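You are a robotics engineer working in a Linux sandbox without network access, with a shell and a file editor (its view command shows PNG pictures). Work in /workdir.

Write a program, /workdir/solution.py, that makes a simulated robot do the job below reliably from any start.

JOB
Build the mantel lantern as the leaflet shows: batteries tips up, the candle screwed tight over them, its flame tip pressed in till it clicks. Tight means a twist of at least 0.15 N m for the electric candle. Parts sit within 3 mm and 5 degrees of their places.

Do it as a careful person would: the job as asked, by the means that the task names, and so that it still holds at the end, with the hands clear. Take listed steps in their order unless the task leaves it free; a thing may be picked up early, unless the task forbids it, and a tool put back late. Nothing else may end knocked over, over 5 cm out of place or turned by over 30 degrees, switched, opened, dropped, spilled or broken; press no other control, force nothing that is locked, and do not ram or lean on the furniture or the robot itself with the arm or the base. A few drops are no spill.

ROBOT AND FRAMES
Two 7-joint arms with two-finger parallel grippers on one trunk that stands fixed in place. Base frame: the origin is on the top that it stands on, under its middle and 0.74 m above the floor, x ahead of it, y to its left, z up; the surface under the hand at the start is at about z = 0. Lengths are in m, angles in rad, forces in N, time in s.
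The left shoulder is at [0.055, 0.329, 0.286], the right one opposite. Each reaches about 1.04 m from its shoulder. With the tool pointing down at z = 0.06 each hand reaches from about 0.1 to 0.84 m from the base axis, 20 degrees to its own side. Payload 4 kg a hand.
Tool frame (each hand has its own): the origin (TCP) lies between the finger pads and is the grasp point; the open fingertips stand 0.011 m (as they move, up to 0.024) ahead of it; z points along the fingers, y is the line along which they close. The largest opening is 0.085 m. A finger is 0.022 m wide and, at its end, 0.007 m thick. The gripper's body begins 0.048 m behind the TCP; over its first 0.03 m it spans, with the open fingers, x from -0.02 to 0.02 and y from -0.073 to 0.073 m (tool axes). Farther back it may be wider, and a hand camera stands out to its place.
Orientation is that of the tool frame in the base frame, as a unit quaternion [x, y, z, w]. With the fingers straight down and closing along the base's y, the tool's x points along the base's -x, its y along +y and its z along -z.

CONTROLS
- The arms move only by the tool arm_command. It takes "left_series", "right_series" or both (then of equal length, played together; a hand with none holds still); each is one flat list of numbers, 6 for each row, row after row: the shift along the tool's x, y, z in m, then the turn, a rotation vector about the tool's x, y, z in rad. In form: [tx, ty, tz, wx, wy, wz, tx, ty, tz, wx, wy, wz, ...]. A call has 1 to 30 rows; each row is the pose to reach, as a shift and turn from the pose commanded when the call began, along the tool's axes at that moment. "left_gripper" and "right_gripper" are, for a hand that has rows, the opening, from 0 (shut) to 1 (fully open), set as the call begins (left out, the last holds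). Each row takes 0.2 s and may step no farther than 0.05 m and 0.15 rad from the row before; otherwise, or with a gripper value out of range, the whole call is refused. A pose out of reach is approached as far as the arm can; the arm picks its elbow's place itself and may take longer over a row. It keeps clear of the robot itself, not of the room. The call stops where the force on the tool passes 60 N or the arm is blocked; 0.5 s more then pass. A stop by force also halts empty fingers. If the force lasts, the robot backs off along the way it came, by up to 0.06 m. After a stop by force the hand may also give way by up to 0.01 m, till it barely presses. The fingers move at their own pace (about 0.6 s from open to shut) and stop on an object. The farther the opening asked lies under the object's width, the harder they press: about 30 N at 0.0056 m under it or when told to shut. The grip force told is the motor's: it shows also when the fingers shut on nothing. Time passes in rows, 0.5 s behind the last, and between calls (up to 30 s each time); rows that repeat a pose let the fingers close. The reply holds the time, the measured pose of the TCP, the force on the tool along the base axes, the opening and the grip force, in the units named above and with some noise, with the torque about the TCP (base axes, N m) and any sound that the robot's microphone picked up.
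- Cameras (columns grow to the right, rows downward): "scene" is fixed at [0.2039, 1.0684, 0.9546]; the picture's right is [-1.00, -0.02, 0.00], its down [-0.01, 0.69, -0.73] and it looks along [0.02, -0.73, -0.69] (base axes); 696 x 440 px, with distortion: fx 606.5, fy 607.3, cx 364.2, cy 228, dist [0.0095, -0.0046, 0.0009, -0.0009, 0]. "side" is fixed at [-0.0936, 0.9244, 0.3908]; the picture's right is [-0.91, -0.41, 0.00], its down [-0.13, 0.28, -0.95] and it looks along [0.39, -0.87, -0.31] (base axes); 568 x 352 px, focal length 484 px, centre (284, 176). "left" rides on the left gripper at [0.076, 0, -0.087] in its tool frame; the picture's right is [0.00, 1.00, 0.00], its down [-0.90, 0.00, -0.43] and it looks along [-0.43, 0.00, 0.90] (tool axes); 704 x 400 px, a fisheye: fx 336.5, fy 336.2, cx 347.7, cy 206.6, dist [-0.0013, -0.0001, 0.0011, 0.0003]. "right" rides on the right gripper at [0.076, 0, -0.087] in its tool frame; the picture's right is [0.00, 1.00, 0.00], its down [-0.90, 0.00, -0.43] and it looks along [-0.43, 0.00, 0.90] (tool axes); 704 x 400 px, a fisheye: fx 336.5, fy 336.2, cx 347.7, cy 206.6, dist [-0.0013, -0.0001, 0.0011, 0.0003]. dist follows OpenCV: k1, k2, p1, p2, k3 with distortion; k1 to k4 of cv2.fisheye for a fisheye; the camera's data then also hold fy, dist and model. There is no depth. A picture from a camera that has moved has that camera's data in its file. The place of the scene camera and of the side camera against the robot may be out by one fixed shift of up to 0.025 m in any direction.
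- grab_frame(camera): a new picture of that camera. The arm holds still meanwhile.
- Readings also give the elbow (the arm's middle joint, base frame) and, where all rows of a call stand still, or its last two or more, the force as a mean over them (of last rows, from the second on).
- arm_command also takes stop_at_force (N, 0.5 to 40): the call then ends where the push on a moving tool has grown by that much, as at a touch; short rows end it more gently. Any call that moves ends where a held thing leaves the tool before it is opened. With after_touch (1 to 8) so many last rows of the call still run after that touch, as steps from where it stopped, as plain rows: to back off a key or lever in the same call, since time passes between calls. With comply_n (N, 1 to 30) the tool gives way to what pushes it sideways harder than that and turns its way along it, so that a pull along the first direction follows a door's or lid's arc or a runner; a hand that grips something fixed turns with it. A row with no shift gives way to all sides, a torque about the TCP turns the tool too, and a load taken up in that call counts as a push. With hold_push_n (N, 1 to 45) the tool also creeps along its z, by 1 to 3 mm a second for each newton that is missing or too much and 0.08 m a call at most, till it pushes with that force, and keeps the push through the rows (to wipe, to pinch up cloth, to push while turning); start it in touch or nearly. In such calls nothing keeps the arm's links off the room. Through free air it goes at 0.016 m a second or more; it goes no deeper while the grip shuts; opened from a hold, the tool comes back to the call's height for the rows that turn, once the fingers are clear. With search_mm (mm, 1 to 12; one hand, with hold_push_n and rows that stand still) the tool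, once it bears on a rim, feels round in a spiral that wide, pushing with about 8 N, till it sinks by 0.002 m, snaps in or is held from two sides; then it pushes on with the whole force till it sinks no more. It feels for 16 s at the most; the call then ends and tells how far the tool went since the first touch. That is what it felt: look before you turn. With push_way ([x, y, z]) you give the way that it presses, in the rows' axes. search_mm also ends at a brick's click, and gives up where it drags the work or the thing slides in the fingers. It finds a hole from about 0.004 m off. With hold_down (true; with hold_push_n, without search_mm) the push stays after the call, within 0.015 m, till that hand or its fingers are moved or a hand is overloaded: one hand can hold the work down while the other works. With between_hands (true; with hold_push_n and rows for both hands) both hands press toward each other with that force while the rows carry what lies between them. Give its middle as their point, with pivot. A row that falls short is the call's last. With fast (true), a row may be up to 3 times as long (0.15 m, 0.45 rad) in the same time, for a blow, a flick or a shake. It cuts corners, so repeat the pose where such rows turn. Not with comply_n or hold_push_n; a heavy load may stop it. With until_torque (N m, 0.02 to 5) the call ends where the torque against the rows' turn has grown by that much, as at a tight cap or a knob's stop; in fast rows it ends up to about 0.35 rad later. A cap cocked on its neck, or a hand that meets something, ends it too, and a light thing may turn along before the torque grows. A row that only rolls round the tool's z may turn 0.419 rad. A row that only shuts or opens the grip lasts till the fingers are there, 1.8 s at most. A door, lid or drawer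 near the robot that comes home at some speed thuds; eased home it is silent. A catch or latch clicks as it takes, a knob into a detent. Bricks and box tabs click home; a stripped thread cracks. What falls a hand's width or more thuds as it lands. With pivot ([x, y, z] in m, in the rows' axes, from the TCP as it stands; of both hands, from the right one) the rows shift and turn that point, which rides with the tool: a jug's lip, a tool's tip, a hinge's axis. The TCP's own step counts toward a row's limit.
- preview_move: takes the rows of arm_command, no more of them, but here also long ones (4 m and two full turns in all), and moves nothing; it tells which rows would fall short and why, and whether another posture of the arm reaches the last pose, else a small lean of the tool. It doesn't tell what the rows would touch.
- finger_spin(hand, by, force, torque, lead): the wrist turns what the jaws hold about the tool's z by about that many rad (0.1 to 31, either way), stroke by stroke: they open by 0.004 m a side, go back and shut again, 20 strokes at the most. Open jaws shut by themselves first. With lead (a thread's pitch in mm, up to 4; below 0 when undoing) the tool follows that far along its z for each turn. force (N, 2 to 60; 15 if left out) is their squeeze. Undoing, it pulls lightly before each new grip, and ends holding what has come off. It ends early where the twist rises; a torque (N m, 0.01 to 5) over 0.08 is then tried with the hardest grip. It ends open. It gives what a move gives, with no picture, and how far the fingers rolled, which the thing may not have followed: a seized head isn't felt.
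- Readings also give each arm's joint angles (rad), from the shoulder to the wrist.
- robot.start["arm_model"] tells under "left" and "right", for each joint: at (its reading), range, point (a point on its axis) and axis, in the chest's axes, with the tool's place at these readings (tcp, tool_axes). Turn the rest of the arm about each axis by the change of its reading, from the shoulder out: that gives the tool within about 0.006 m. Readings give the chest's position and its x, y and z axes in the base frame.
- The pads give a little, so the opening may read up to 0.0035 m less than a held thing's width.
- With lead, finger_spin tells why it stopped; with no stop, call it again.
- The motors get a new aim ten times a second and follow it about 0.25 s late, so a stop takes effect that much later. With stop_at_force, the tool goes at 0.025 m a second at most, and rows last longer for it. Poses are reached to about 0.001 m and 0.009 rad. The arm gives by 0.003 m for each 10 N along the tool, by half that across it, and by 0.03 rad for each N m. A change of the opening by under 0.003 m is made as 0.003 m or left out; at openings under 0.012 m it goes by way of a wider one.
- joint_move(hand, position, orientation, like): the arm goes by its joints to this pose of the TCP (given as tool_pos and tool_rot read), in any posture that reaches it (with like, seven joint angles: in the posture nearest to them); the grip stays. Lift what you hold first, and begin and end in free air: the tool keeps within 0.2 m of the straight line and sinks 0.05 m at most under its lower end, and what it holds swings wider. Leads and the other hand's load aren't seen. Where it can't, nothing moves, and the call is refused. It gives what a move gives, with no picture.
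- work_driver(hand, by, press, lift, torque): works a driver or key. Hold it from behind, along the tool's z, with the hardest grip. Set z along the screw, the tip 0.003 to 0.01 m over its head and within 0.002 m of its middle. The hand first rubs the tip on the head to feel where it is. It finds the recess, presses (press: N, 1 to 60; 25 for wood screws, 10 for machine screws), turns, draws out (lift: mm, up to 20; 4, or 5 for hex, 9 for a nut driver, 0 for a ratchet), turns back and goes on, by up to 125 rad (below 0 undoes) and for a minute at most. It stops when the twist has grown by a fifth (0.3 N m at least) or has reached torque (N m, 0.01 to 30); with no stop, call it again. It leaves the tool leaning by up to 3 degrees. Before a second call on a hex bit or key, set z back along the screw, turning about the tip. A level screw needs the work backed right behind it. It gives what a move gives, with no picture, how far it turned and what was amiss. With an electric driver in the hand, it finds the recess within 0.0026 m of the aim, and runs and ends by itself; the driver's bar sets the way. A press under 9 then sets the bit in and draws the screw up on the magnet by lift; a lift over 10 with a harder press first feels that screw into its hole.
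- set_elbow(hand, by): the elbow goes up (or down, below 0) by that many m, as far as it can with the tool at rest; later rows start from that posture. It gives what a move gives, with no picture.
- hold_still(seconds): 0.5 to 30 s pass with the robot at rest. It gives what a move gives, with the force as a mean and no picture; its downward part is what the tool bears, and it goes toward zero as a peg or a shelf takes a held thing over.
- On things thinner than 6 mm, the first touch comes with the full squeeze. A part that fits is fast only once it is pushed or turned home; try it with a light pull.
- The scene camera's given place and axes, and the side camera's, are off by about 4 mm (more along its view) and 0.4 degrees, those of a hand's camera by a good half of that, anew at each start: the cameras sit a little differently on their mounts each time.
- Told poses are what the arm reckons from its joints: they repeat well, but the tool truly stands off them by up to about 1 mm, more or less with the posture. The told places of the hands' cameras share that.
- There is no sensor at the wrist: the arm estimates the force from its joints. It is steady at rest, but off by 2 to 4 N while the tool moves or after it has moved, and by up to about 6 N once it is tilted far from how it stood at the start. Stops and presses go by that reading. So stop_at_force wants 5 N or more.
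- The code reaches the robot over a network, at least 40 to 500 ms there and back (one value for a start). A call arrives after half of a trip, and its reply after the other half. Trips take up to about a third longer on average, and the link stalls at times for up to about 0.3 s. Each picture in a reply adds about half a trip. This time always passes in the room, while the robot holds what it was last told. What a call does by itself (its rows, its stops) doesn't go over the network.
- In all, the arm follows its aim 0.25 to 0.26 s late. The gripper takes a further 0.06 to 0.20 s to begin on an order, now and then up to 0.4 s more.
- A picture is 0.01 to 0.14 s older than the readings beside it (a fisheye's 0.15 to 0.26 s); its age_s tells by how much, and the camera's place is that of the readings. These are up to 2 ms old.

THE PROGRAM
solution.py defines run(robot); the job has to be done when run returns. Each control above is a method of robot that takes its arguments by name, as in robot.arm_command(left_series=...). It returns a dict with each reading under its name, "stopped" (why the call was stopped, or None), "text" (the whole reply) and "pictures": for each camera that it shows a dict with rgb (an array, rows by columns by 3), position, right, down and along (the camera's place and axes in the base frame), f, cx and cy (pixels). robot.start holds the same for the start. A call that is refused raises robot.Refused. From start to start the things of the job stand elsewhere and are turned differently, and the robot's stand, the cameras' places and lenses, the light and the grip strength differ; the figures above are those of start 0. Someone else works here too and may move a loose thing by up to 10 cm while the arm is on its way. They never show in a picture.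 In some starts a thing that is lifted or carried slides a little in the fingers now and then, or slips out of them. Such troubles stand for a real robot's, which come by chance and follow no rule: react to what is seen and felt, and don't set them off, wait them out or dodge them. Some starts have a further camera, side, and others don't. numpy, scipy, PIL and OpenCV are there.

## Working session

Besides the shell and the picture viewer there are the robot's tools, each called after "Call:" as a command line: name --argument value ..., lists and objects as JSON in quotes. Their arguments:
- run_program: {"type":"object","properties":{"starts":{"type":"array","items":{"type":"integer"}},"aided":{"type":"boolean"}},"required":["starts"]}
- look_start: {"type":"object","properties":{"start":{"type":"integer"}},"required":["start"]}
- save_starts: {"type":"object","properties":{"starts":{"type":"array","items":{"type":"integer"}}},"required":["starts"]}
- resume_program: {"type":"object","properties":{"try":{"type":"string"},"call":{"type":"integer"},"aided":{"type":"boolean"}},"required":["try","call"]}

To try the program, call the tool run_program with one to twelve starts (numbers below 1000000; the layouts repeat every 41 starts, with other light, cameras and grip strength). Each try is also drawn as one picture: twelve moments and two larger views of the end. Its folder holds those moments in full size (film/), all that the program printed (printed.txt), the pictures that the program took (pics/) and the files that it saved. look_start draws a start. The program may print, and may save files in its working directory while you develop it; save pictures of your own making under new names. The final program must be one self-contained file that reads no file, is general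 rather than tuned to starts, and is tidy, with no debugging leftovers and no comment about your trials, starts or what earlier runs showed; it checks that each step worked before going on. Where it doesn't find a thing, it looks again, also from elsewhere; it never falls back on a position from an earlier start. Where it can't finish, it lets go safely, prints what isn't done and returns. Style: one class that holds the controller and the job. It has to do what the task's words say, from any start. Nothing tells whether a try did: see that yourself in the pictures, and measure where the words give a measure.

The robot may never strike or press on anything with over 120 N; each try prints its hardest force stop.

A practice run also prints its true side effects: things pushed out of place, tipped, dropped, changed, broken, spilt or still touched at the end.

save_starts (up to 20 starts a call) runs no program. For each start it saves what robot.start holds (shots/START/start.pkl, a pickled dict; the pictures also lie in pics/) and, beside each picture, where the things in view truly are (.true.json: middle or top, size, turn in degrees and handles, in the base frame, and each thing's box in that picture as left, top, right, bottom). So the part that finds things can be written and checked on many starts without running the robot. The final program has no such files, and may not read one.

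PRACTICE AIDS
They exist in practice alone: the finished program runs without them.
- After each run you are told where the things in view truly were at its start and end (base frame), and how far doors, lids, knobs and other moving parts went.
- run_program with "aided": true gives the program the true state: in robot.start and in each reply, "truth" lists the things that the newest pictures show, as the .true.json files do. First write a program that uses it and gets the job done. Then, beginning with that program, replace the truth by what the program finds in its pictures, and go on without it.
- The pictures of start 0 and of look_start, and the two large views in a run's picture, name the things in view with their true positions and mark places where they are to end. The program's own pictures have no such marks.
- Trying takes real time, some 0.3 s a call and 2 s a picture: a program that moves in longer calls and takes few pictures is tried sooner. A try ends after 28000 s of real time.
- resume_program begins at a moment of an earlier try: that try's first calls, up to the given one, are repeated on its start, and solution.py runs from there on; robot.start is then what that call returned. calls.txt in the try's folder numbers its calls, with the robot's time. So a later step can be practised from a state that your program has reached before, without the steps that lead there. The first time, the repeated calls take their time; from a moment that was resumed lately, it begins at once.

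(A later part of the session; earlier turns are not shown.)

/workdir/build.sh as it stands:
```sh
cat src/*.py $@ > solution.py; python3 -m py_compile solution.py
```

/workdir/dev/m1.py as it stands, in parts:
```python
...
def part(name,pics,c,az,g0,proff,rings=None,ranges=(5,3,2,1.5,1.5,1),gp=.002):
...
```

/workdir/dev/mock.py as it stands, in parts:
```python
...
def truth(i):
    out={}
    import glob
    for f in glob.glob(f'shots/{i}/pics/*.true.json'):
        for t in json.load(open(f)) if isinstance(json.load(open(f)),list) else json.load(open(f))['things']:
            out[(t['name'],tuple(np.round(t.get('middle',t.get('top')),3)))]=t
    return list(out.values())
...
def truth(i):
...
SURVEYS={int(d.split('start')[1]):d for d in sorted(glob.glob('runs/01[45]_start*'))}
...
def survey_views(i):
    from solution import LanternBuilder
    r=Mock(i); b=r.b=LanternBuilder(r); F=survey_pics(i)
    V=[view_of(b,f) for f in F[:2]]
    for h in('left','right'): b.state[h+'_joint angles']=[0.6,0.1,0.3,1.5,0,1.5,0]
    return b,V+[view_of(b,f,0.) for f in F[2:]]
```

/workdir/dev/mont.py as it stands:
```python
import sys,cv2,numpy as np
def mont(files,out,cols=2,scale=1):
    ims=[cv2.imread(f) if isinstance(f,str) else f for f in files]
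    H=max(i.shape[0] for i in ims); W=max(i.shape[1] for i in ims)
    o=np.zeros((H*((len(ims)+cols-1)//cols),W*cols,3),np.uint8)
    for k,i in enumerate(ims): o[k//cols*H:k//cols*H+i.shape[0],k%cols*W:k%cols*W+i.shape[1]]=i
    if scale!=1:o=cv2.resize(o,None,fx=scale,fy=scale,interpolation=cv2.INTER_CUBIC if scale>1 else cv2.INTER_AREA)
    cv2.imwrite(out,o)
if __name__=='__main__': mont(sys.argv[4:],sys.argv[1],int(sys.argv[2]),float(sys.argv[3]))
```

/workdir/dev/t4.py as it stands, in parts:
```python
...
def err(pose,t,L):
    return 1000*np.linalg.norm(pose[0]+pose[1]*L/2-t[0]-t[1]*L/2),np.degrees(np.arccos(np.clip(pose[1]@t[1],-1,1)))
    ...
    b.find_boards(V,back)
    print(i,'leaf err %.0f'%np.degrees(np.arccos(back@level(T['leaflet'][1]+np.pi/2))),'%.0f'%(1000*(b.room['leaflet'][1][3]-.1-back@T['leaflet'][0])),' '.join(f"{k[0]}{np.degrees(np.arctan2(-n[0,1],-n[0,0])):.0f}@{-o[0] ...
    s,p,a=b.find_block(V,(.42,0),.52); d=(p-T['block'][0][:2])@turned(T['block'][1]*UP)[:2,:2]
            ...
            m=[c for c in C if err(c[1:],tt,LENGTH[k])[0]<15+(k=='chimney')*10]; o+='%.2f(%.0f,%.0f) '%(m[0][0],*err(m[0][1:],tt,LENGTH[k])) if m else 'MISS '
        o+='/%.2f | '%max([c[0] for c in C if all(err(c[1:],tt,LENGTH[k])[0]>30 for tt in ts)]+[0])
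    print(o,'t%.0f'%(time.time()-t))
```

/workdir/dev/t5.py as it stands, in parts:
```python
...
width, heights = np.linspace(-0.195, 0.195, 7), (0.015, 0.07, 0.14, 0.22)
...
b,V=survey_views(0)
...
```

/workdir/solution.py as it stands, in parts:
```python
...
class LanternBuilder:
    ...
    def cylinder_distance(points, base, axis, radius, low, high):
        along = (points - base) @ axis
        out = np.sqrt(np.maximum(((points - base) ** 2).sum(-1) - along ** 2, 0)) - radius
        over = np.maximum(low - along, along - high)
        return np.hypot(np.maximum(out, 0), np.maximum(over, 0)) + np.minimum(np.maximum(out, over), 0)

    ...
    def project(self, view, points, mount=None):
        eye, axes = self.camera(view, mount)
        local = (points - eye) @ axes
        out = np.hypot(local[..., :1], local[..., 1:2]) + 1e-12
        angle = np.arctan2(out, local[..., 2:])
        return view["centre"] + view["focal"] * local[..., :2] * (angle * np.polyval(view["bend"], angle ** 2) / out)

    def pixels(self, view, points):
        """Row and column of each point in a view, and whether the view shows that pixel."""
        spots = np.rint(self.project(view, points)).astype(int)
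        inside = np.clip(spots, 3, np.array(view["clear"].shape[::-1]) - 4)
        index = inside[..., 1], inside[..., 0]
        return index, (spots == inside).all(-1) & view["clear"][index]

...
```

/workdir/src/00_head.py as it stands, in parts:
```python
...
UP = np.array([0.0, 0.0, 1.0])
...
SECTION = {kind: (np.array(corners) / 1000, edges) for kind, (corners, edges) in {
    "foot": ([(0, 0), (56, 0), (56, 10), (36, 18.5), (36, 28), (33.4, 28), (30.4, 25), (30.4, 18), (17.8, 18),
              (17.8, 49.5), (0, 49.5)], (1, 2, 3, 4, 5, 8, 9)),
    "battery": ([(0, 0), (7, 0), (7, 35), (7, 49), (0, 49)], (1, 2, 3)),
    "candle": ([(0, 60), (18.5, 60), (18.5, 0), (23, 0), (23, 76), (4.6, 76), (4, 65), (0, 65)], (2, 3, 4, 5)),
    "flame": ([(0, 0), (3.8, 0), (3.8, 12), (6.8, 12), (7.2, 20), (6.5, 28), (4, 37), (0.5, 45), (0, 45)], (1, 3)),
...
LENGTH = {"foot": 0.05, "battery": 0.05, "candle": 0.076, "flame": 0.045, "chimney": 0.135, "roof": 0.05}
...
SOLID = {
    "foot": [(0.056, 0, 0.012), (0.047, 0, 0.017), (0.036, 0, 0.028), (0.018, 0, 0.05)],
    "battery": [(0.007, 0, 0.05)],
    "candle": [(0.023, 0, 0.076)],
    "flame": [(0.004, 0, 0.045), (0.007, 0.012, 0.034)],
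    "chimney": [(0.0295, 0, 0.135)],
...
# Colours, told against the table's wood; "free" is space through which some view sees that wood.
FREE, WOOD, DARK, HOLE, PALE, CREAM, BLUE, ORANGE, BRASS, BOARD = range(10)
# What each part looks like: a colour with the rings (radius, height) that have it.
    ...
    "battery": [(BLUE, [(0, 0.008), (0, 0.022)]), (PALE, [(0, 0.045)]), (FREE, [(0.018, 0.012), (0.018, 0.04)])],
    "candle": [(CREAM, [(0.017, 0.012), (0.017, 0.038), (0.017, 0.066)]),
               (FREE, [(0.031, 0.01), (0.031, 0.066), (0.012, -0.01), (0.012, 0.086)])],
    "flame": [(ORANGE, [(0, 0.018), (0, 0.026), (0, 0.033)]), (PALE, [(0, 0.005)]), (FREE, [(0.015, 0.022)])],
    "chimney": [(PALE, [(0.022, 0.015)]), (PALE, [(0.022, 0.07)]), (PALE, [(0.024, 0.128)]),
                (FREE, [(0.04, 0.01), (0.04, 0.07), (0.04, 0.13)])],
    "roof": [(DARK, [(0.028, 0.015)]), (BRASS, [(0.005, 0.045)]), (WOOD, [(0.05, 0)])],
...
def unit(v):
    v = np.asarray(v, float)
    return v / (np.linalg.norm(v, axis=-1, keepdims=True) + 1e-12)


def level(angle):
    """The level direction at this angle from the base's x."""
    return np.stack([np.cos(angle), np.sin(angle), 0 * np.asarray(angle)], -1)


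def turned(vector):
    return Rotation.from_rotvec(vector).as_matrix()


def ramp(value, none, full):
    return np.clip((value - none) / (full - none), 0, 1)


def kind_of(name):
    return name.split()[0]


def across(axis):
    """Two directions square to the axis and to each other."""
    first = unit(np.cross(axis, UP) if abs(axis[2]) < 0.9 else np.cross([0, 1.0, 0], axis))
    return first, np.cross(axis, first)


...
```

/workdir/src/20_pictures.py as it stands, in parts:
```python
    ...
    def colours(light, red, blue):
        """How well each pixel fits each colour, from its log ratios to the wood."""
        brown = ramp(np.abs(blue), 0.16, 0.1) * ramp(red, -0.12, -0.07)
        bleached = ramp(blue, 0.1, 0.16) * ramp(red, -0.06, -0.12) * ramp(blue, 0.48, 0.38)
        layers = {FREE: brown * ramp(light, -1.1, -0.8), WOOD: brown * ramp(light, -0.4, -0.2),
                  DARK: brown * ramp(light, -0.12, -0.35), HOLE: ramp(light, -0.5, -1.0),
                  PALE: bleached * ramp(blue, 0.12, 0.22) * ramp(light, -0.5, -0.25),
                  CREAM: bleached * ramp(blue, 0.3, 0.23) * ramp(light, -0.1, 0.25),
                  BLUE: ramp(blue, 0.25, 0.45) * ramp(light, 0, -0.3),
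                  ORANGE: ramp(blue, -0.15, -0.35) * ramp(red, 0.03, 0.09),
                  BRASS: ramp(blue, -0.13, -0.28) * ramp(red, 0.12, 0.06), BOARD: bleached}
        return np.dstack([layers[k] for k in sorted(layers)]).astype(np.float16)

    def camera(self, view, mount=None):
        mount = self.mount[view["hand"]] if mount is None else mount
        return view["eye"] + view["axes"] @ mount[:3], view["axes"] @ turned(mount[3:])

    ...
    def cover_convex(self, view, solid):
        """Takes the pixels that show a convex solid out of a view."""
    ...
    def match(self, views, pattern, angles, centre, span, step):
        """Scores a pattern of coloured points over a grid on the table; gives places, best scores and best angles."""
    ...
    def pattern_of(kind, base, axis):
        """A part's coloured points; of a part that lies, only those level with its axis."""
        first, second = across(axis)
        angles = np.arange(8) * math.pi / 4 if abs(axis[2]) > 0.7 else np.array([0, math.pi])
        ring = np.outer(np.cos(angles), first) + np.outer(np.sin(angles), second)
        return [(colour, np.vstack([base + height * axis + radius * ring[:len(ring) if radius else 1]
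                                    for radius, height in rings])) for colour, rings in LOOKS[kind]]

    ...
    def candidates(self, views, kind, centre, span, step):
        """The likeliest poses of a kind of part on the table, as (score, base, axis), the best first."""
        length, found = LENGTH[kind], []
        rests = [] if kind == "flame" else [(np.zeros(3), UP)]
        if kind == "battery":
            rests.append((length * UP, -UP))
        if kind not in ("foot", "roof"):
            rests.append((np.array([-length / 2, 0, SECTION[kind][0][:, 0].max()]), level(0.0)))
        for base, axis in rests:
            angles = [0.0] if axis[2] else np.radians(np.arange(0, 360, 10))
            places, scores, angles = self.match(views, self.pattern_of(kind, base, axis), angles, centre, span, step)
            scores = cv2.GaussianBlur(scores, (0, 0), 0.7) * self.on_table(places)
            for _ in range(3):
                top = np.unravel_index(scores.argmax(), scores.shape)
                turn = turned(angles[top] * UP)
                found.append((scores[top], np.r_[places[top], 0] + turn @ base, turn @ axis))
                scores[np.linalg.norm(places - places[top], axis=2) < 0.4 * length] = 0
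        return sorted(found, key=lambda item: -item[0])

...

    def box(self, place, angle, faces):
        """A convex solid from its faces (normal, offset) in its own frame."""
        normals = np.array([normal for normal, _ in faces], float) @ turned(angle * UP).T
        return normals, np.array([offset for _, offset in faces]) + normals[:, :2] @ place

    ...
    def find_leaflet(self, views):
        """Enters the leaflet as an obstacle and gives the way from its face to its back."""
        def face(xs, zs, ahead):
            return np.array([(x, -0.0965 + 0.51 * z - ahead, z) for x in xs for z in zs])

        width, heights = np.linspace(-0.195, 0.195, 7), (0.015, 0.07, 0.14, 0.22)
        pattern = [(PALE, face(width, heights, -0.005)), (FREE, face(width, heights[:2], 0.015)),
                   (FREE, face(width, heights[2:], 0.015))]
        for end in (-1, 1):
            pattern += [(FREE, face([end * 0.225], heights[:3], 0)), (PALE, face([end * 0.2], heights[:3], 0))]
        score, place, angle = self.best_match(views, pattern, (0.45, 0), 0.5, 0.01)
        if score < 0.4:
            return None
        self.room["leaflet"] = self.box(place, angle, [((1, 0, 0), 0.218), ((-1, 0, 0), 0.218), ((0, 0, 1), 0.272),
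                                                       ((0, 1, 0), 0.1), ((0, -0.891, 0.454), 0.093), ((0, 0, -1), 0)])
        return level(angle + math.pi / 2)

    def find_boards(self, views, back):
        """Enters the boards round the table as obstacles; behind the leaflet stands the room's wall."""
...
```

View /workdir/v/a.png

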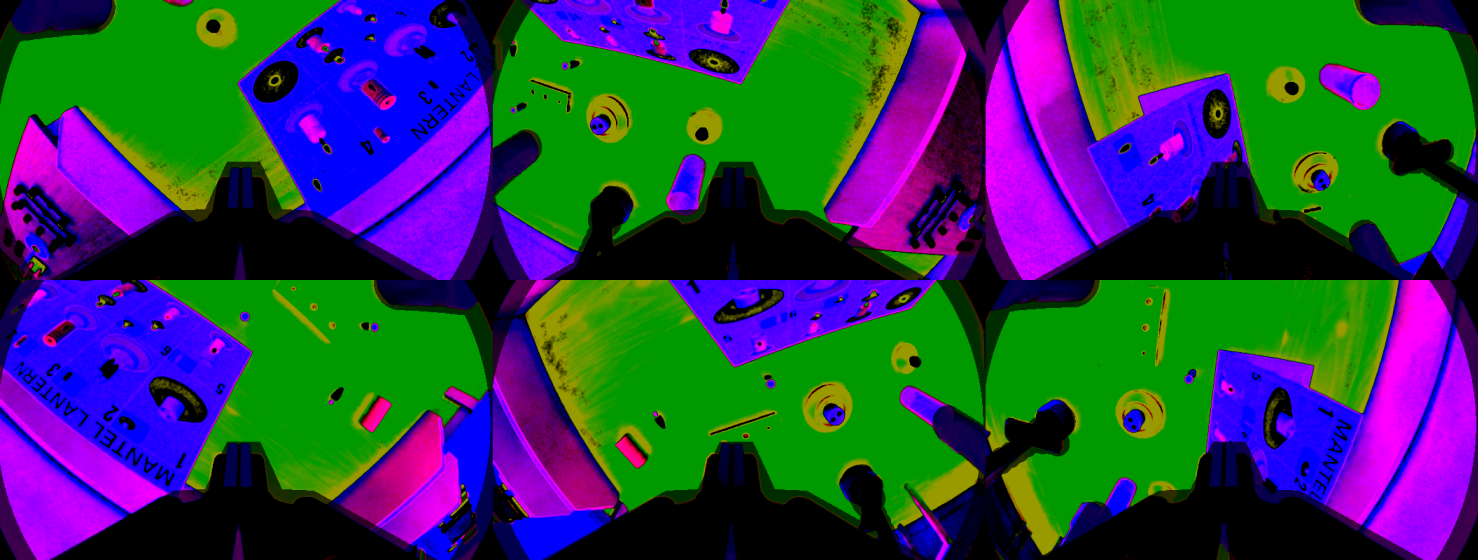

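```bash
cd /workdir && python3 - <<'E'
s=open('src/20_pictures.py').read()
s=s.replace("""        pattern = [(PALE, face(width, heights, -0.005)), (FREE, face(width, heights[:2], 0.015)),
                   (FREE, face(width, heights[2:], 0.015))]
""","""        pattern = [(PALE, face(width, heights[:1], 0)), (PALE, face(width, heights[1:], 0)), (FREE, face(width, [0], 0.012))]
""")
open('src/20_pictures.py','w').write(s)
s=open('dev/t4.py').read()
s=s.replace("o+='/%.2f | '%max([c[0] for c in C if all(err(c[1:],tt,LENGTH[k])[0]>30 for tt in ts)]+[0])","F=[c for c in C if all(err(c[1:],tt,LENGTH[k])[0]>30 for tt in ts)]; near=min(T,key=lambda n:np.linalg.norm((T[n][0]-F[0][1])[:2])) if F else ''; o+='/%.2f%s | '%(F[0][0] if F else 0,(near[:2]+'%.0f'%(100*np.linalg.norm((T[near][0]-F[0][1])[:2]))+'-|'[int(abs(F[0][2][2]))]) if F and F[0][0]>.6 else '')")
s=s.replace("""' '.join(f"{k[0]}{np.degrees(np.arctan2(-n[0,1],-n[0,0])):.0f}@{-o[0]:.2f}" for k,(n,o) in b.room.items() if k!='leaflet')""","'wall' in b.room,len(b.room)")
open('dev/t4.py','w').write(s)
E
./build.sh; python3 dev/t4.py
```

```text
0 leaf err 0 9 True 6 block 0.65 [ 7. -4.] 184 t1
   foo 0.82(4,0) /0.00 | bat 0.75(6,0) 0.62(4,0) /0.55 | can 0.93(7,13) /0.65ch4- | fla 0.80(4,172) /0.41 | chi 0.97(1,0) /0.82le32- | roo 0.89(3,0) /0.32 |  t5
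1 leaf err 0 3 True 6 block 0.93 [-2. -1.] 2 t1
   foo 0.88(3,0) /0.65ba26| | bat 0.93(2,96) 0.92(2,0) /0.50 | can 0.71(13,157) /0.69ca7| | fla 0.82(5,2) /0.45 | chi 0.87(4,0) /0.77ro47- | roo 0.89(2,0) /0.33 |  t5
2 leaf err 0 2 True 6 block 0.80 [7. 4.] 180 t1
   foo 0.82(1,0) /0.00 | bat 0.83(2,0) 0.68(1,0) /0.36 | can 0.91(6,178) /0.65ca9- | fla 0.87(3,5) /0.41 | chi 0.96(2,0) /0.76le32- | roo 0.88(3,0) /0.33 |  t5
3 leaf err 2 2 True 6 block 0.84 [-1.  0.] -2 t1
   foo 0.87(1,0) /0.00 | bat 0.80(1,0) 0.83(3,0) /0.47 | can 0.80(14,180) /0.65ca4- | fla 0.73(3,173) /0.42 | chi 0.67(4,0) /0.67ro43- | roo 0.88(1,0) /0.40 |  t6
5 leaf err 0 -2 True 6 block 0.82 [3. 0.] 180 t1
   foo 0.84(1,0) /0.00 | bat 0.73(4,0) 0.81(4,0) /0.52 | can 0.95(10,6) /0.70ca1| | fla 0.79(1,176) /0.42 | chi 0.96(3,0) /0.72ch4- | roo 0.85(3,0) /0.32 |  t5
7 leaf err 0 -4 True 6 block 0.80 [-1. -2.] 3 t1
   foo 0.85(2,0) /0.00 | bat 0.73(5,0) 0.82(2,0) /0.36 | can 0.83(12,177) /0.73ch15- | fla 0.75(4,84) /0.42 | chi 0.91(3,0) /0.83ch1- | roo 0.84(4,0) /0.32 |  t5
8 leaf err 0 2 True 6 block 0.78 [3. 2.] 177 t1
   foo 0.86(3,0) /0.00 | bat 0.85(1,0) 0.83(2,0) /0.48 | can 0.85(9,177) /0.68ca4- | fla 0.89(1,8) /0.42 | chi 0.97(2,0) /0.78le46- | roo 0.83(3,0) /0.33 |  t5
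9 leaf err 0 1 True 6 block 0.84 [3. 2.] 177 t1
   foo 0.84(0,0) /0.00 | bat 0.82(2,0) 0.69(4,0) /0.51 | can 0.94(1,0) /0.68bl5- | fla 0.79(4,2) /0.47 | chi 0.95(3,0) /0.78ch41- | roo 0.78(0,0) /0.31 |  t6
11 leaf err 2 2 True 6 block 0.74 [ 5. -0.] 180 t1
   foo 0.88(2,0) /0.00 | bat 0.71(1,0) 0.81(1,0) /0.45 | can 0.81(9,4) /0.66ca9- | fla 0.73(3,170) /0.42 | chi 0.96(2,0) /0.90fl36- | roo 0.95(1,0) /0.40 |  t6
14 leaf err 1 4 True 6 block 0.72 [1. 0.] 225 t1
   foo 0.88(2,0) /0.00 | bat 0.77(2,0) 0.80(4,0) /0.52 | can 0.97(6,175) /0.69ca4- | fla 0.81(3,6) /0.41 | chi 1.00(4,0) /0.76ch45- | roo 0.87(1,0) /0.37 |  t5
22 leaf err 179 -3 True 6 block 0.79 [17. 34.] 176 t1
   foo 0.82(2,0) /0.00 | bat 0.65(1,0) 0.68(4,0) /0.56 | can 0.87(3,3) /0.66ca3- | fla 0.81(4,4) /0.52 | chi 0.90(10,0) /0.82le23- | roo 0.79(1,0) /0.31 |  t5
27 leaf err 0 4 True 6 block 0.91 [-1.  0.] 0 t1
   foo 0.84(1,0) /0.56 | bat 0.82(3,0) 0.83(2,0) /0.38 | can 0.97(3,178) /0.70ba4- | fla 0.87(1,4) /0.41 | chi 0.93(2,0) /0.73le35- | roo 0.82(1,0) /0.35 |  t5
28 leaf err 0 -1 True 6 block 0.79 [ 5. -2.] 182 t1
   foo 0.81(4,0) /0.00 | bat 0.80(5,0) 0.67(0,0) /0.52 | can MISS /0.67ca5- | fla 0.90(1,90) /0.45 | chi 0.82(6,0) /0.81ba38- | roo 0.89(2,0) /0.33 |  t5
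```

```bash
cd /workdir && cat > dev/t6.py <<'E'
from mock import *
from solution import *
from mont import mont
ims=[]
for i,n in ((28,'candle'),(1,'candle'),(3,'candle'),(7,'candle'),(3,'chimney'),(7,'flame')):
    b,V=survey_views(i); T=truth(i); base,ax=T[n]; row=[]
    for v in V:
        (r,c),ok=b.pixels(v,base+ax*LENGTH[n]/2); uv=b.project(v,base+ax*LENGTH[n]/2)
        if not(0<uv[0]<704 and 0<uv[1]<400): continue
        im=(v['image']**2/255)[...,::-1].copy(); im[~v['clear']]=im[~v['clear']]*.7+[0,50,0]
        h=45 if n!='flame' else 25
        row.append(cv2.resize(cv2.getRectSubPix(im.astype(np.uint8),(2*h,2*h),tuple(map(float,uv))),(200,200),interpolation=cv2.INTER_CUBIC))
    ims+=(row+[np.zeros((200,200,3),np.uint8)]*6)[:6]
mont(ims,'v/a.png',6,.85)
E
python3 dev/t6.py
```

```text
(no output)
```

View /workdir/v/a.png

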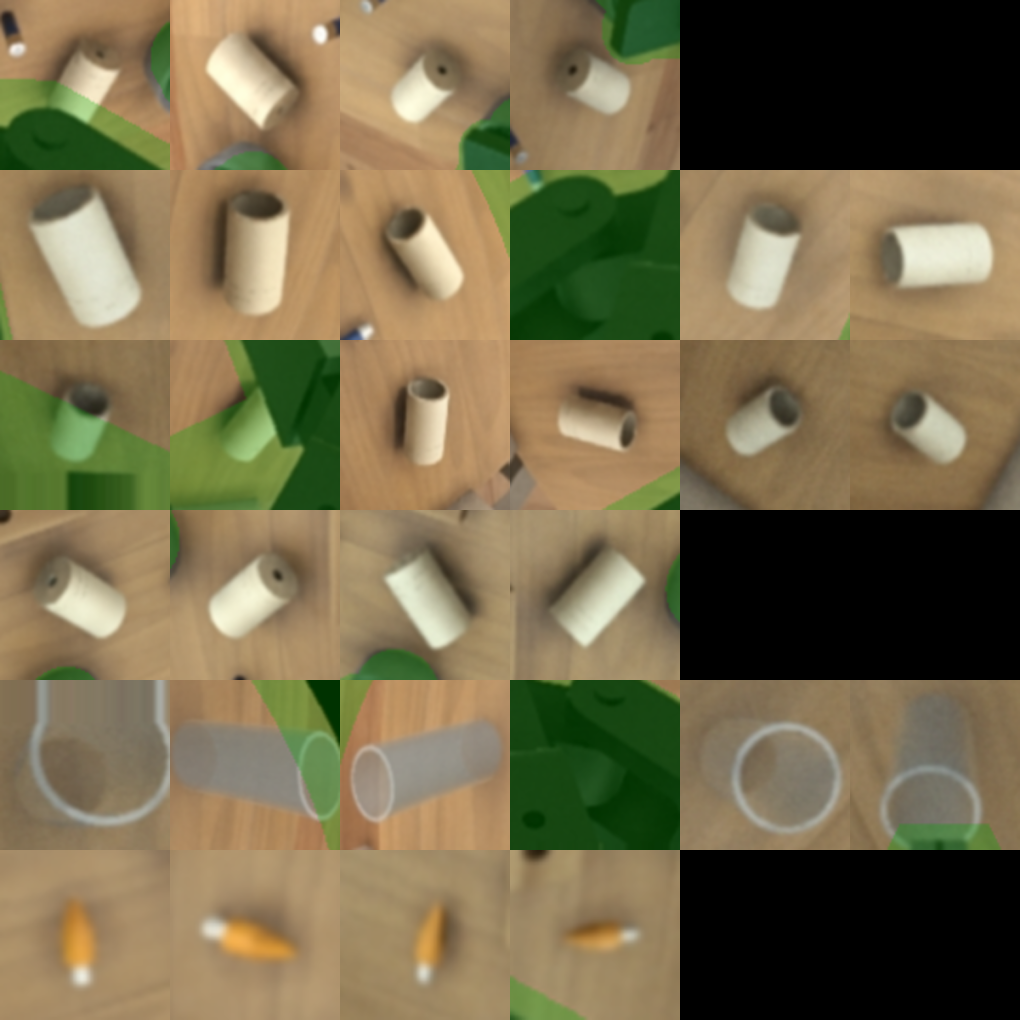

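```bash
cd /workdir && python3 - <<'E'
s=open('src/00_head.py').read()
s=s.replace("BRASS, BOARD = range(10)","BRASS, DULL = range(10)")
a=s.index('    "candle": [(CREAM'); b=s.index('    "flame": [(ORANGE')
s=s[:a]+'''    "candle": [(CREAM, [(0.021, 0.005), (0.021, 0.038), (0.021, 0.071)]), (FREE, [(0.04, 0.01), (0.04, 0.066)]),
               (FREE, [(0.021, -0.009), (0.021, 0.085)])],
'''+s[b:]
s=s.replace('''[(PALE, [(0.022, 0.015)]), (PALE, [(0.022, 0.07)]), (PALE, [(0.024, 0.128)]),
                (FREE, [(0.04, 0.01), (0.04, 0.07), (0.04, 0.13)])],''','''[(DULL, [(0.024, 0.015)]), (DULL, [(0.024, 0.07)]), (DULL, [(0.026, 0.13)]),
                (FREE, [(0.042, 0.01), (0.042, 0.07), (0.042, 0.13)]), (FREE, [(0.025, 0.15)])],''')
open('src/00_head.py','w').write(s)
s=open('src/20_pictures.py').read()
s=s.replace("BOARD: bleached}","DULL: ramp(blue, 0.06, 0.14) * ramp(red, -0.04, -0.1) * ramp(light, -0.9, -0.6)}").replace("BOARD","DULL")
s=s.replace("BRASS: ramp(blue, -0.13, -0.28) * ramp(red, 0.12, 0.06), DULL","BRASS: ramp(blue, -0.13, -0.28) * ramp(red, 0.12, 0.06),\n                  DULL")
s=s.replace('''of a part that lies, only those level with its axis."""''','''of a part that lies, only two of each ring, on its upper side."""''')
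s=s.replace("else np.array([0, math.pi])","else np.array([-0.7, 0.7 - math.pi])")
s=s.replace("(FREE, face(width, [0], 0.012))]","(FREE, face(width, [0], 0.012)),\n                   (FREE, face(width, [0], 0.14))]")
a=s.index('        rests = [] if kind'); b=s.index('    def box(')
s=s[:a]+'''        radius = SECTION[kind][0][:, 0].max()
        rests = [(1.0 if kind != "candle" else 0.8, np.zeros(3), UP)] * (kind != "flame")
        rests += [(0.8, length * UP, -UP)] * (kind == "battery")
        rests += [(1.0 if kind != "chimney" else 0.8, np.array([-length / 2, 0, radius]), level(0.0))] * (kind not in ("foot", "roof"))
        for odds, base, axis in rests:
            angles = [0.0] if axis[2] else np.radians(np.arange(0, 360, 10))
            places, scores, angles = self.match(views, self.pattern_of(kind, base, axis), angles, centre, span, step)
            scores = odds * cv2.GaussianBlur(scores, (0, 0), 0.7) * self.on_table(places, 0.8 * radius)
            for _ in range(3):
                top = np.unravel_index(scores.argmax(), scores.shape)
                turn = turned(angles[top] * UP)
                found.append((scores[top], np.r_[places[top], 0] + turn @ base, turn @ axis))
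                scores[np.linalg.norm(places - places[top], axis=2) < 0.4 * length] = 0
        return sorted(found, key=lambda item: -item[0])

    def on_table(self, places, margin):
        points = np.dstack([places, np.full(places.shape[:2], 0.03)])
        return np.all([(points @ normals.T - offsets).max(-1) > margin - 0.012
                       for name, (normals, offsets) in self.room.items() if name != "block"], axis=0)

'''+s[b:]
open('src/20_pictures.py','w').write(s)
E
cat > src/30_fitting.py <<'E'

    # ------------------------------------------------------------------ fitting parts to edges

    def things(self):
        """Every part's pose, the held ones too."""
        poses = dict(self.parts)
        for hand, load in self.held.items():
            if load:
                place, axes = self.pose(hand)
                poses[load[0]] = place + axes @ load[1], axes @ load[2]
        return poses

    def contour(self, view, name, base, axis):
        """Points and tangents of the edges that a part shows in a view."""
        corners, edges = SECTION[kind_of(name)]
        eye, spokes = self.camera(view)[0], np.array(across(axis))
        ring = level(np.arange(40) * math.pi / 20)[:, :2] @ spokes
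        points = [base + radius * ring + height * axis for radius, height in corners[list(edges)]]
        tangents = [np.cross(axis, ring)] * len(edges)
        out, over = spokes @ (eye - base), axis @ (eye - base)
        for (r0, z0), (r1, z1) in zip(corners, corners[1:]):
            grazing = (r0 + (over - z0) * (r1 - r0) / (z1 - z0)) / np.linalg.norm(out) if z1 - z0 > 0.002 else 1
            for sign in (-1, 1) if abs(grazing) < 0.98 else ():
                spoke = level(math.atan2(out[1], out[0]) + sign * math.acos(grazing))[:2] @ spokes
                ends = base + r0 * spoke + z0 * axis, base + r1 * spoke + z1 * axis
                points.append(np.linspace(*ends, 5 + int(350 * (z1 - z0)))[1:-1])
                tangents.append(np.tile(unit(ends[1] - ends[0]), (len(points[-1]), 1)))
        points, tangents = np.vstack(points), np.vstack(tangents)
        shown = self.unhidden(view, name, base, axis, points)
        return points[shown], tangents[shown]

    def unhidden(self, view, name, base, axis, points):
        """Which of a part's points neither it, another part nor the robot hides."""
        steps = np.r_[np.geomspace(0.001, 0.02, 14), np.arange(0.024, 0.16, 0.004)]
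        rays = points[:, None] + unit(self.camera(view)[0] - points)[:, None] * steps[:, None]
        height = (rays - base) @ axis
        radius = np.linalg.norm(rays - base - height[..., None] * axis, axis=2) + 0.0002
        corners, inside = SECTION[kind_of(name)][0], np.zeros(height.shape, bool)
        for (r0, z0), (r1, z1) in zip(corners, np.roll(corners, -1, 0)):
            if z0 != z1:
                inside ^= ((z0 > height) != (z1 > height)) & (radius < r0 + (height - z0) * (r1 - r0) / (z1 - z0))
        for other, pose in self.things().items():
            if other != name and (kind_of(other) != "foot" or name != "chimney"):
                for solid in SOLID[kind_of(other)]:
                    inside[:, 5:] |= self.cylinder_distance(rays[:, 5:], *pose, *solid) < 0.0005
        return ~inside.any(1) & self.pixels(view, points)[1]

    def normals(self, view, points, tangents, mount=None):
        """Where edge points lie in a picture, and the ways square to the edge there."""
        spots = self.project(view, points, mount)
        return spots, unit(self.project(view, points + 1e-4 * tangents, mount) - spots)[..., ::-1] * [1, -1]

    @staticmethod
    def sample(image, spots):
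        return cv2.remap(image, spots.astype(np.float32), None, cv2.INTER_CUBIC, borderMode=cv2.BORDER_REPLICATE)

    def strength(self, view, points, tangents, width=1.0):
        """From 0 to 1, how strong an edge the picture has at each of these points (rows of them)."""
        spots, normals = self.normals(view, points, tangents)
        step = self.sample(view["image"], spots + width * normals) - self.sample(view["image"], spots - width * normals)
        step = np.linalg.norm(step, axis=-1)
        return step / (step + 14 * width ** 0.5)

    def nearest_edges(self, view, spots, normals, reach):
        """How far along each normal the strongest edge within reach lies, and its weight."""
        steps = np.arange(-reach - 1, reach + 1.01, 0.5)
        line = spots[:, None] + normals[:, None] * steps[:, None]
        colours = sum(self.sample(view["image"], line + k * (normals[:, ::-1] * [1, -1])[:, None]) for k in (-1, 0, 1)) / 3
        slope = np.linalg.norm(colours[:, 2:] - colours[:, :-2], axis=-1)
        top = slope[:, 1:-1].argmax(1) + 1
        before, peak, after = (slope[np.arange(len(slope)), top + k] for k in (-1, 0, 1))
        weight = ramp(peak, 2, 25) * (peak >= np.maximum(before, after))
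        return steps[top + 1] + 0.25 * (before - after) / np.minimum(before - 2 * peak + after, -1e-6) * (weight > 0), weight

    @staticmethod
    def displaced(name, pose, twist):
        """A part's pose after a shift and a turn about its middle."""
        half = LENGTH[kind_of(name)] / 2
        axis = turned(twist[3:]) @ pose[1]
        return pose[0] + half * (pose[1] - axis) + twist[:3], axis

    def scan(self, name, pose, views, modes, tries=700):
        """The amounts of the modes (rows of shift and turn) that lay a part's contour best on edges, roughly."""
        best, middle = np.zeros(len(modes)), pose[0] + pose[1] * LENGTH[kind_of(name)] / 2
        for spread, width in ((1.0, 2.5), (0.5, 2.0), (0.2, 1.5)):
            amounts = best + spread * self.random.normal(size=(tries, len(modes))) * self.random.random((tries, 1)) ** 0.3 * 1.4
            amounts[0] = best
            twists, now = amounts @ modes, best @ modes
            turns = (Rotation.from_rotvec(twists[:, 3:]) * Rotation.from_rotvec(-now[3:])).as_matrix().transpose(0, 2, 1)
            strengths = [np.zeros((tries, 1))]
            for view in views:
                points, tangents = self.contour(view, name, *self.displaced(name, pose, now))
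                if len(points):
                    moved = (points - middle - now[:3]) @ turns + (middle + twists[:, :3])[:, None]
                    strengths.append(self.strength(view, moved, tangents @ turns, width) * self.pixels(view, moved)[1])
            best = amounts[(np.hstack(strengths).mean(1) - 0.004 * (amounts ** 2).sum(1)).argmax()]
        return best

    def fit(self, name, pose, views, modes, scan=True, calibrate=False):
        """Fits a part to the views' edges, and if asked their camera's mount too; gives its pose and the edges' strength."""
        hand, count = views[0]["hand"], len(modes)
        mount, mount_spread = self.mount[hand].copy(), calibrate * np.array([0.003] * 3 + [0.005] * 3)
        view_spread = np.array([0.0001 if calibrate else 0.001 if view["hand"] in self.calibrated else 0.003 for view in views])
        view_spread *= len(views) > 1
        amounts = np.zeros(count + 6 + 3 * len(views))
        if scan:
            amounts[:count] = self.scan(name, pose, views, modes)
        for reach in (6, 4, 3, 2, 1.5, 1.5, 1)[0 if calibrate else 2:]:
            base, axis = self.displaced(name, pose, amounts[:count] @ modes)
            rows, misses, weights, strengths = [], [], [], []
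            for k, view in enumerate(views):
                own = slice(count + 6 + 3 * k, count + 9 + 3 * k)
                shift = view_spread[k] * amounts[own]
                points, tangents = self.contour(view, name, base + shift, axis)
                if len(points) < 8:
                    continue
                spots, normals = self.normals(view, points, tangents)
                gain = np.stack([((self.project(view, points + 1e-4 * way) - spots) * normals).sum(1) for way in np.eye(3)], 1) * 1e4
                eye, axes = self.camera(view)
                row = np.zeros((len(points), len(amounts)))
                row[:, :count] = np.hstack([gain, np.cross(points - base - axis * LENGTH[kind_of(name)] / 2, gain)]) @ modes.T
                row[:, count:count + 6] = -np.hstack([gain @ axes, np.cross(points - eye, gain) @ axes]) * mount_spread
                row[:, own] = gain * view_spread[k]
                miss, weight = self.nearest_edges(view, spots, normals, reach)
                rows, misses, weights = rows + [row], misses + [miss], weights + [weight]
                strengths.append(self.strength(view, points[None], tangents[None])[0])
            if not rows:
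                return pose, 0.0
            rows, misses, weights = np.vstack(rows), np.concatenate(misses), np.concatenate(weights)
            change = np.zeros(len(amounts))
            for _ in range(6):
                weighted = rows.T * (2 * weights / (1 + ((misses - rows @ change) / max(0.4, reach / 3)) ** 2))
                change = np.linalg.solve(weighted @ rows + np.eye(len(amounts)), weighted @ misses - amounts)
            amounts += change
            self.mount[hand] = mount + mount_spread * amounts[count:count + 6]
        return self.displaced(name, pose, amounts[:count] @ modes), np.concatenate(strengths).mean()

    @staticmethod
    def resting_modes(axis, shift, turn=0.15, lift=0.0007):
        """The ways in which a part on the table may differ from its assumed pose."""
        modes = np.diag([shift, shift, lift, 0, 0, turn])
        return modes[[0, 1, 2] if abs(axis[2]) > 0.7 else [0, 1, 2, 5]]

    def best_views(self, views, name, pose, most=3):
        """The nearest views that show nearly all of a part."""
        points = pose[0] + np.linspace(0, LENGTH[kind_of(name)], 5)[:, None] * pose[1]
        rated = [(np.linalg.norm(view["eye"] - points[2]) + 2 * (1 - self.pixels(view, points)[1].mean()), k)
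                 for k, view in enumerate(views)]
        return [views[k] for rating, k in sorted(rated)[:most] if rating < 1.7]

    def locate(self, name, views, centre, span, step):
        """The pose of a part within a square of the table, or None."""
        kind, results = kind_of(name), []
        half = LENGTH[kind] / 2
        found = self.candidates(views, kind, centre, span, step)
        others = [(base + axis * LENGTH[kind_of(other)] / 2) for other, (base, axis) in self.parts.items() if other != name]
        found = [item for item in found if all(np.linalg.norm((item[1] + half * item[2] - middle)[:2]) > 0.014 for middle in others)]
        for score, base, axis in found[:4]:
            chosen = self.best_views(views, name, (base, axis))
            if score < max(0.4, 0.8 * found[0][0]) or not chosen:
                continue
            if step > 0.002 and not axis[2] and kind in ("flame", "battery"):
                _, base, axis = next(item for item in self.candidates(chosen[:1], kind, base + half * axis, 0.012, 0.0015) if not item[2][2])
            for start in [(base, axis)] + [(base + 2 * half * axis, -axis)] * (kind == "candle"):
                if start[1][2] < -0.7:
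                    start = np.r_[start[0][:2], 2 * half], start[1]
                pose, strength = self.fit(name, start, chosen, self.resting_modes(axis, max(step, 0.003)))
                likeness = max(self.likeness(shown, name, pose) for shown in (views, chosen[:1]))
                results.append((strength * likeness * score, strength, likeness, pose))
        results.sort(key=lambda item: -item[0])
        self.debug = results
        return results[0][3] if results and results[0][1] > 0.3 and results[0][2] > 0.45 else None
E
cat > dev/t4.py <<'E'
from mock import *
from solution import *
def err(pose,t,L):
    return 1000*np.linalg.norm(pose[0]+pose[1]*L/2-t[0]-t[1]*L/2),np.degrees(np.arccos(np.clip(pose[1]@t[1],-1,1)))
for i in (map(int,sys.argv[1:]) if sys.argv[1:] else sorted(SURVEYS)):
    b,V=survey_views(i); b.room={}; T=truth(i); t=time.time()
    back=b.find_leaflet(V)
    for v in V: b.cover_convex(v,b.room['leaflet'])
    b.find_boards(V,back)
    o='%2d L%.0f %d '%(i,np.degrees(np.arccos(back@level(T['leaflet'][1]+np.pi/2))),len(b.room))
    for n in('foot','roof','candle','chimney','flame','battery 1','battery 2'):
        k=kind_of(n); p=b.locate(n,V,(.42,0),.55,.004); D=b.debug
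        if p is None: o+=n[:3]+' NONE %s| '%(np.round(D[0][:3],2) if D else ''); continue
        b.parts[n]=p; e=min(err(p,v,LENGTH[k]) for m,v in T.items() if kind_of(m)==k)
        W=[d for d in D if max(np.array(min(err(d[3],v,LENGTH[k]) for m,v in T.items() if kind_of(m)==k))/[8,15])>1]
        o+=n[:2]+' %.0f,%.0f s%.0f l%.0f %s|'%(*e,D[0][1]*100,D[0][2]*100,'%.2f'%(W[0][0]/D[0][0]) if W else '')
    print(o,'t%.0f'%(time.time()-t))
E
./build.sh; python3 dev/t4.py
```

```text
 0 L0 6 fo 5,0 s64 l84 |ro 2,0 s73 l93 |ca 7,180 s63 l86 1.00|ch 1,0 s58 l88 |fl 7,176 s67 l101 1.00|ba 5,0 s79 l84 0.11|ba 5,0 s70 l94 0.54| t10
 1 L2 6 fo 2,0 s69 l94 |ro 2,0 s71 l94 |ca 1,0 s69 l98 0.74|ch 2,0 s59 l89 |fl 5,4 s72 l101 |ba 2,0 s77 l101 0.75|ba 2,90 s71 l85 1.00| t11
 2 L0 6 fo 1,0 s73 l87 |ro 2,0 s75 l99 |ca 2,180 s72 l99 1.00|ch 2,0 s61 l99 |fl 2,3 s62 l98 |ba 4,0 s77 l92 |ba 1,0 s76 l79 0.49| t11
 3 L2 6 fo 1,0 s68 l96 |ro 1,0 s75 l89 |ca 3,0 s72 l87 0.87|ch 2,0 s57 l91 |fl 5,178 s66 l56 1.00|ba 2,0 s79 l92 0.65|ba 1,0 s79 l86 | t11
 5 L0 6 fo 2,0 s77 l92 |ro 2,0 s77 l97 |ca 4,0 s76 l90 0.93|ch 2,0 s57 l94 |fl 2,177 s73 l95 1.00|ba 3,0 s74 l94 |ba 3,0 s75 l90 | t9
 7 L0 6 fo 0,0 s71 l90 |ro 3,0 s71 l97 |ca 3,0 s68 l91 0.98|ch 2,0 s57 l83 0.57|fl 2,84 s71 l101 1.00|ba 4,0 s78 l96 |ba 4,0 s78 l87 | t11
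 8 L0 6 fo 2,0 s69 l96 |ro 2,0 s70 l88 |ca 1,180 s62 l91 1.00|ch 1,0 s52 l98 |fl 2,5 s70 l99 |ba 1,0 s72 l101 |ba 1,0 s74 l97 | t11
 9 L0 6 fo 2,0 s69 l87 |ro 1,0 s72 l84 |ca 1,1 s76 l96 0.88|ch 1,0 s57 l92 |fl 3,7 s62 l77 |ba 3,0 s72 l99 |ba 1,0 s74 l97 0.61| t11
11 L2 6 fo 3,0 s66 l95 |ro 1,0 s75 l101 |ca 7,1 s73 l71 0.89|ch 1,0 s57 l95 |fl 1,180 s68 l80 1.00|ba 4,0 s76 l95 0.56|ba 22,90 s63 l101 1.00| t11
14 L1 6 fo 1,0 s65 l94 |ro 1,0 s71 l95 |ca 2,0 s69 l92 0.95|ch 3,0 s59 l89 |fl 4,2 s63 l87 |ba 3,0 s69 l99 0.55|ba 1,0 s63 l83 | t11
22 L1 6 fo 1,0 s71 l95 |ro 1,0 s71 l97 |ca 1,0 s76 l98 0.97|ch 5,0 s53 l80 0.64|fl 2,3 s67 l73 |ba 3,0 s66 l99 0.56|ba 2,0 s81 l79 0.60| t13
27 L0 6 fo 3,0 s71 l93 |ro 1,0 s72 l84 |ca 2,0 s72 l99 0.92|ch 2,0 s49 l93 0.39|fl 1,4 s69 l91 |ba 1,0 s76 l97 |ba 1,0 s72 l99 | t12
28 L0 6 fo 4,0 s73 l87 |ro 2,0 s73 l96 |ca 3,0 s69 l97 0.88|ch 2,0 s66 l92 |fl 2,95 s71 l101 1.00|ba 5,0 s80 l89 |ba 1,0 s76 l73 | t11
```

```bash
cd /workdir && cat >> dev/mock.py <<'E'
def overlay(b,v,name,pose,size=200,pad=12):
    from solution import LENGTH,kind_of
    P,_=b.contour(v,name,*pose); tip=b.project(v,pose[0]+pose[1]*LENGTH[kind_of(name)]); uv=np.vstack([b.project(v,P),tip]); c=(uv.max(0)+uv.min(0))/2; n=int((uv.max(0)-uv.min(0)).max())+2*pad
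    im=np.clip(v['image']**2/255,0,255)[...,::-1].astype(np.uint8); s=size/n
    im=cv2.resize(cv2.getRectSubPix(np.ascontiguousarray(im),(n,n),tuple(map(float,c))),(size,size),interpolation=cv2.INTER_CUBIC)
    for k,a in enumerate(uv): cv2.circle(im,tuple(np.round((a-c)*s+size/2-.5).astype(int)),3 if k==len(uv)-1 else 1 if size>250 else 0,(0,0,255) if k==len(uv)-1 else (0,255,0),-1)
    return im
E
cat > dev/t6.py <<'E'
from mock import *
from solution import *
from mont import mont
ims=[]
for i,N in ((0,('flame','candle')),(2,('candle',)),(3,('flame',)),(5,('flame',)),(7,('flame',)),(8,('candle',)),(11,('flame','battery 1','battery 2')),(28,('flame',)),(1,('battery 1','battery 2'))):
    b,V=survey_views(i); b.room={}; back=b.find_leaflet(V)
    for v in V: b.cover_convex(v,b.room['leaflet'])
    b.find_boards(V,back)
    for n in N:
        p=b.parts[n]=b.locate(n,V,(.42,0),.55,.004)
        if n!='battery 1': ims+=[overlay(b,v,n,p,170) for v in (b.best_views(V,n,p)*3)[:3]]
mont(ims,'v/a.png',9)
E
python3 dev/t6.py
```

```text
(no output)
```

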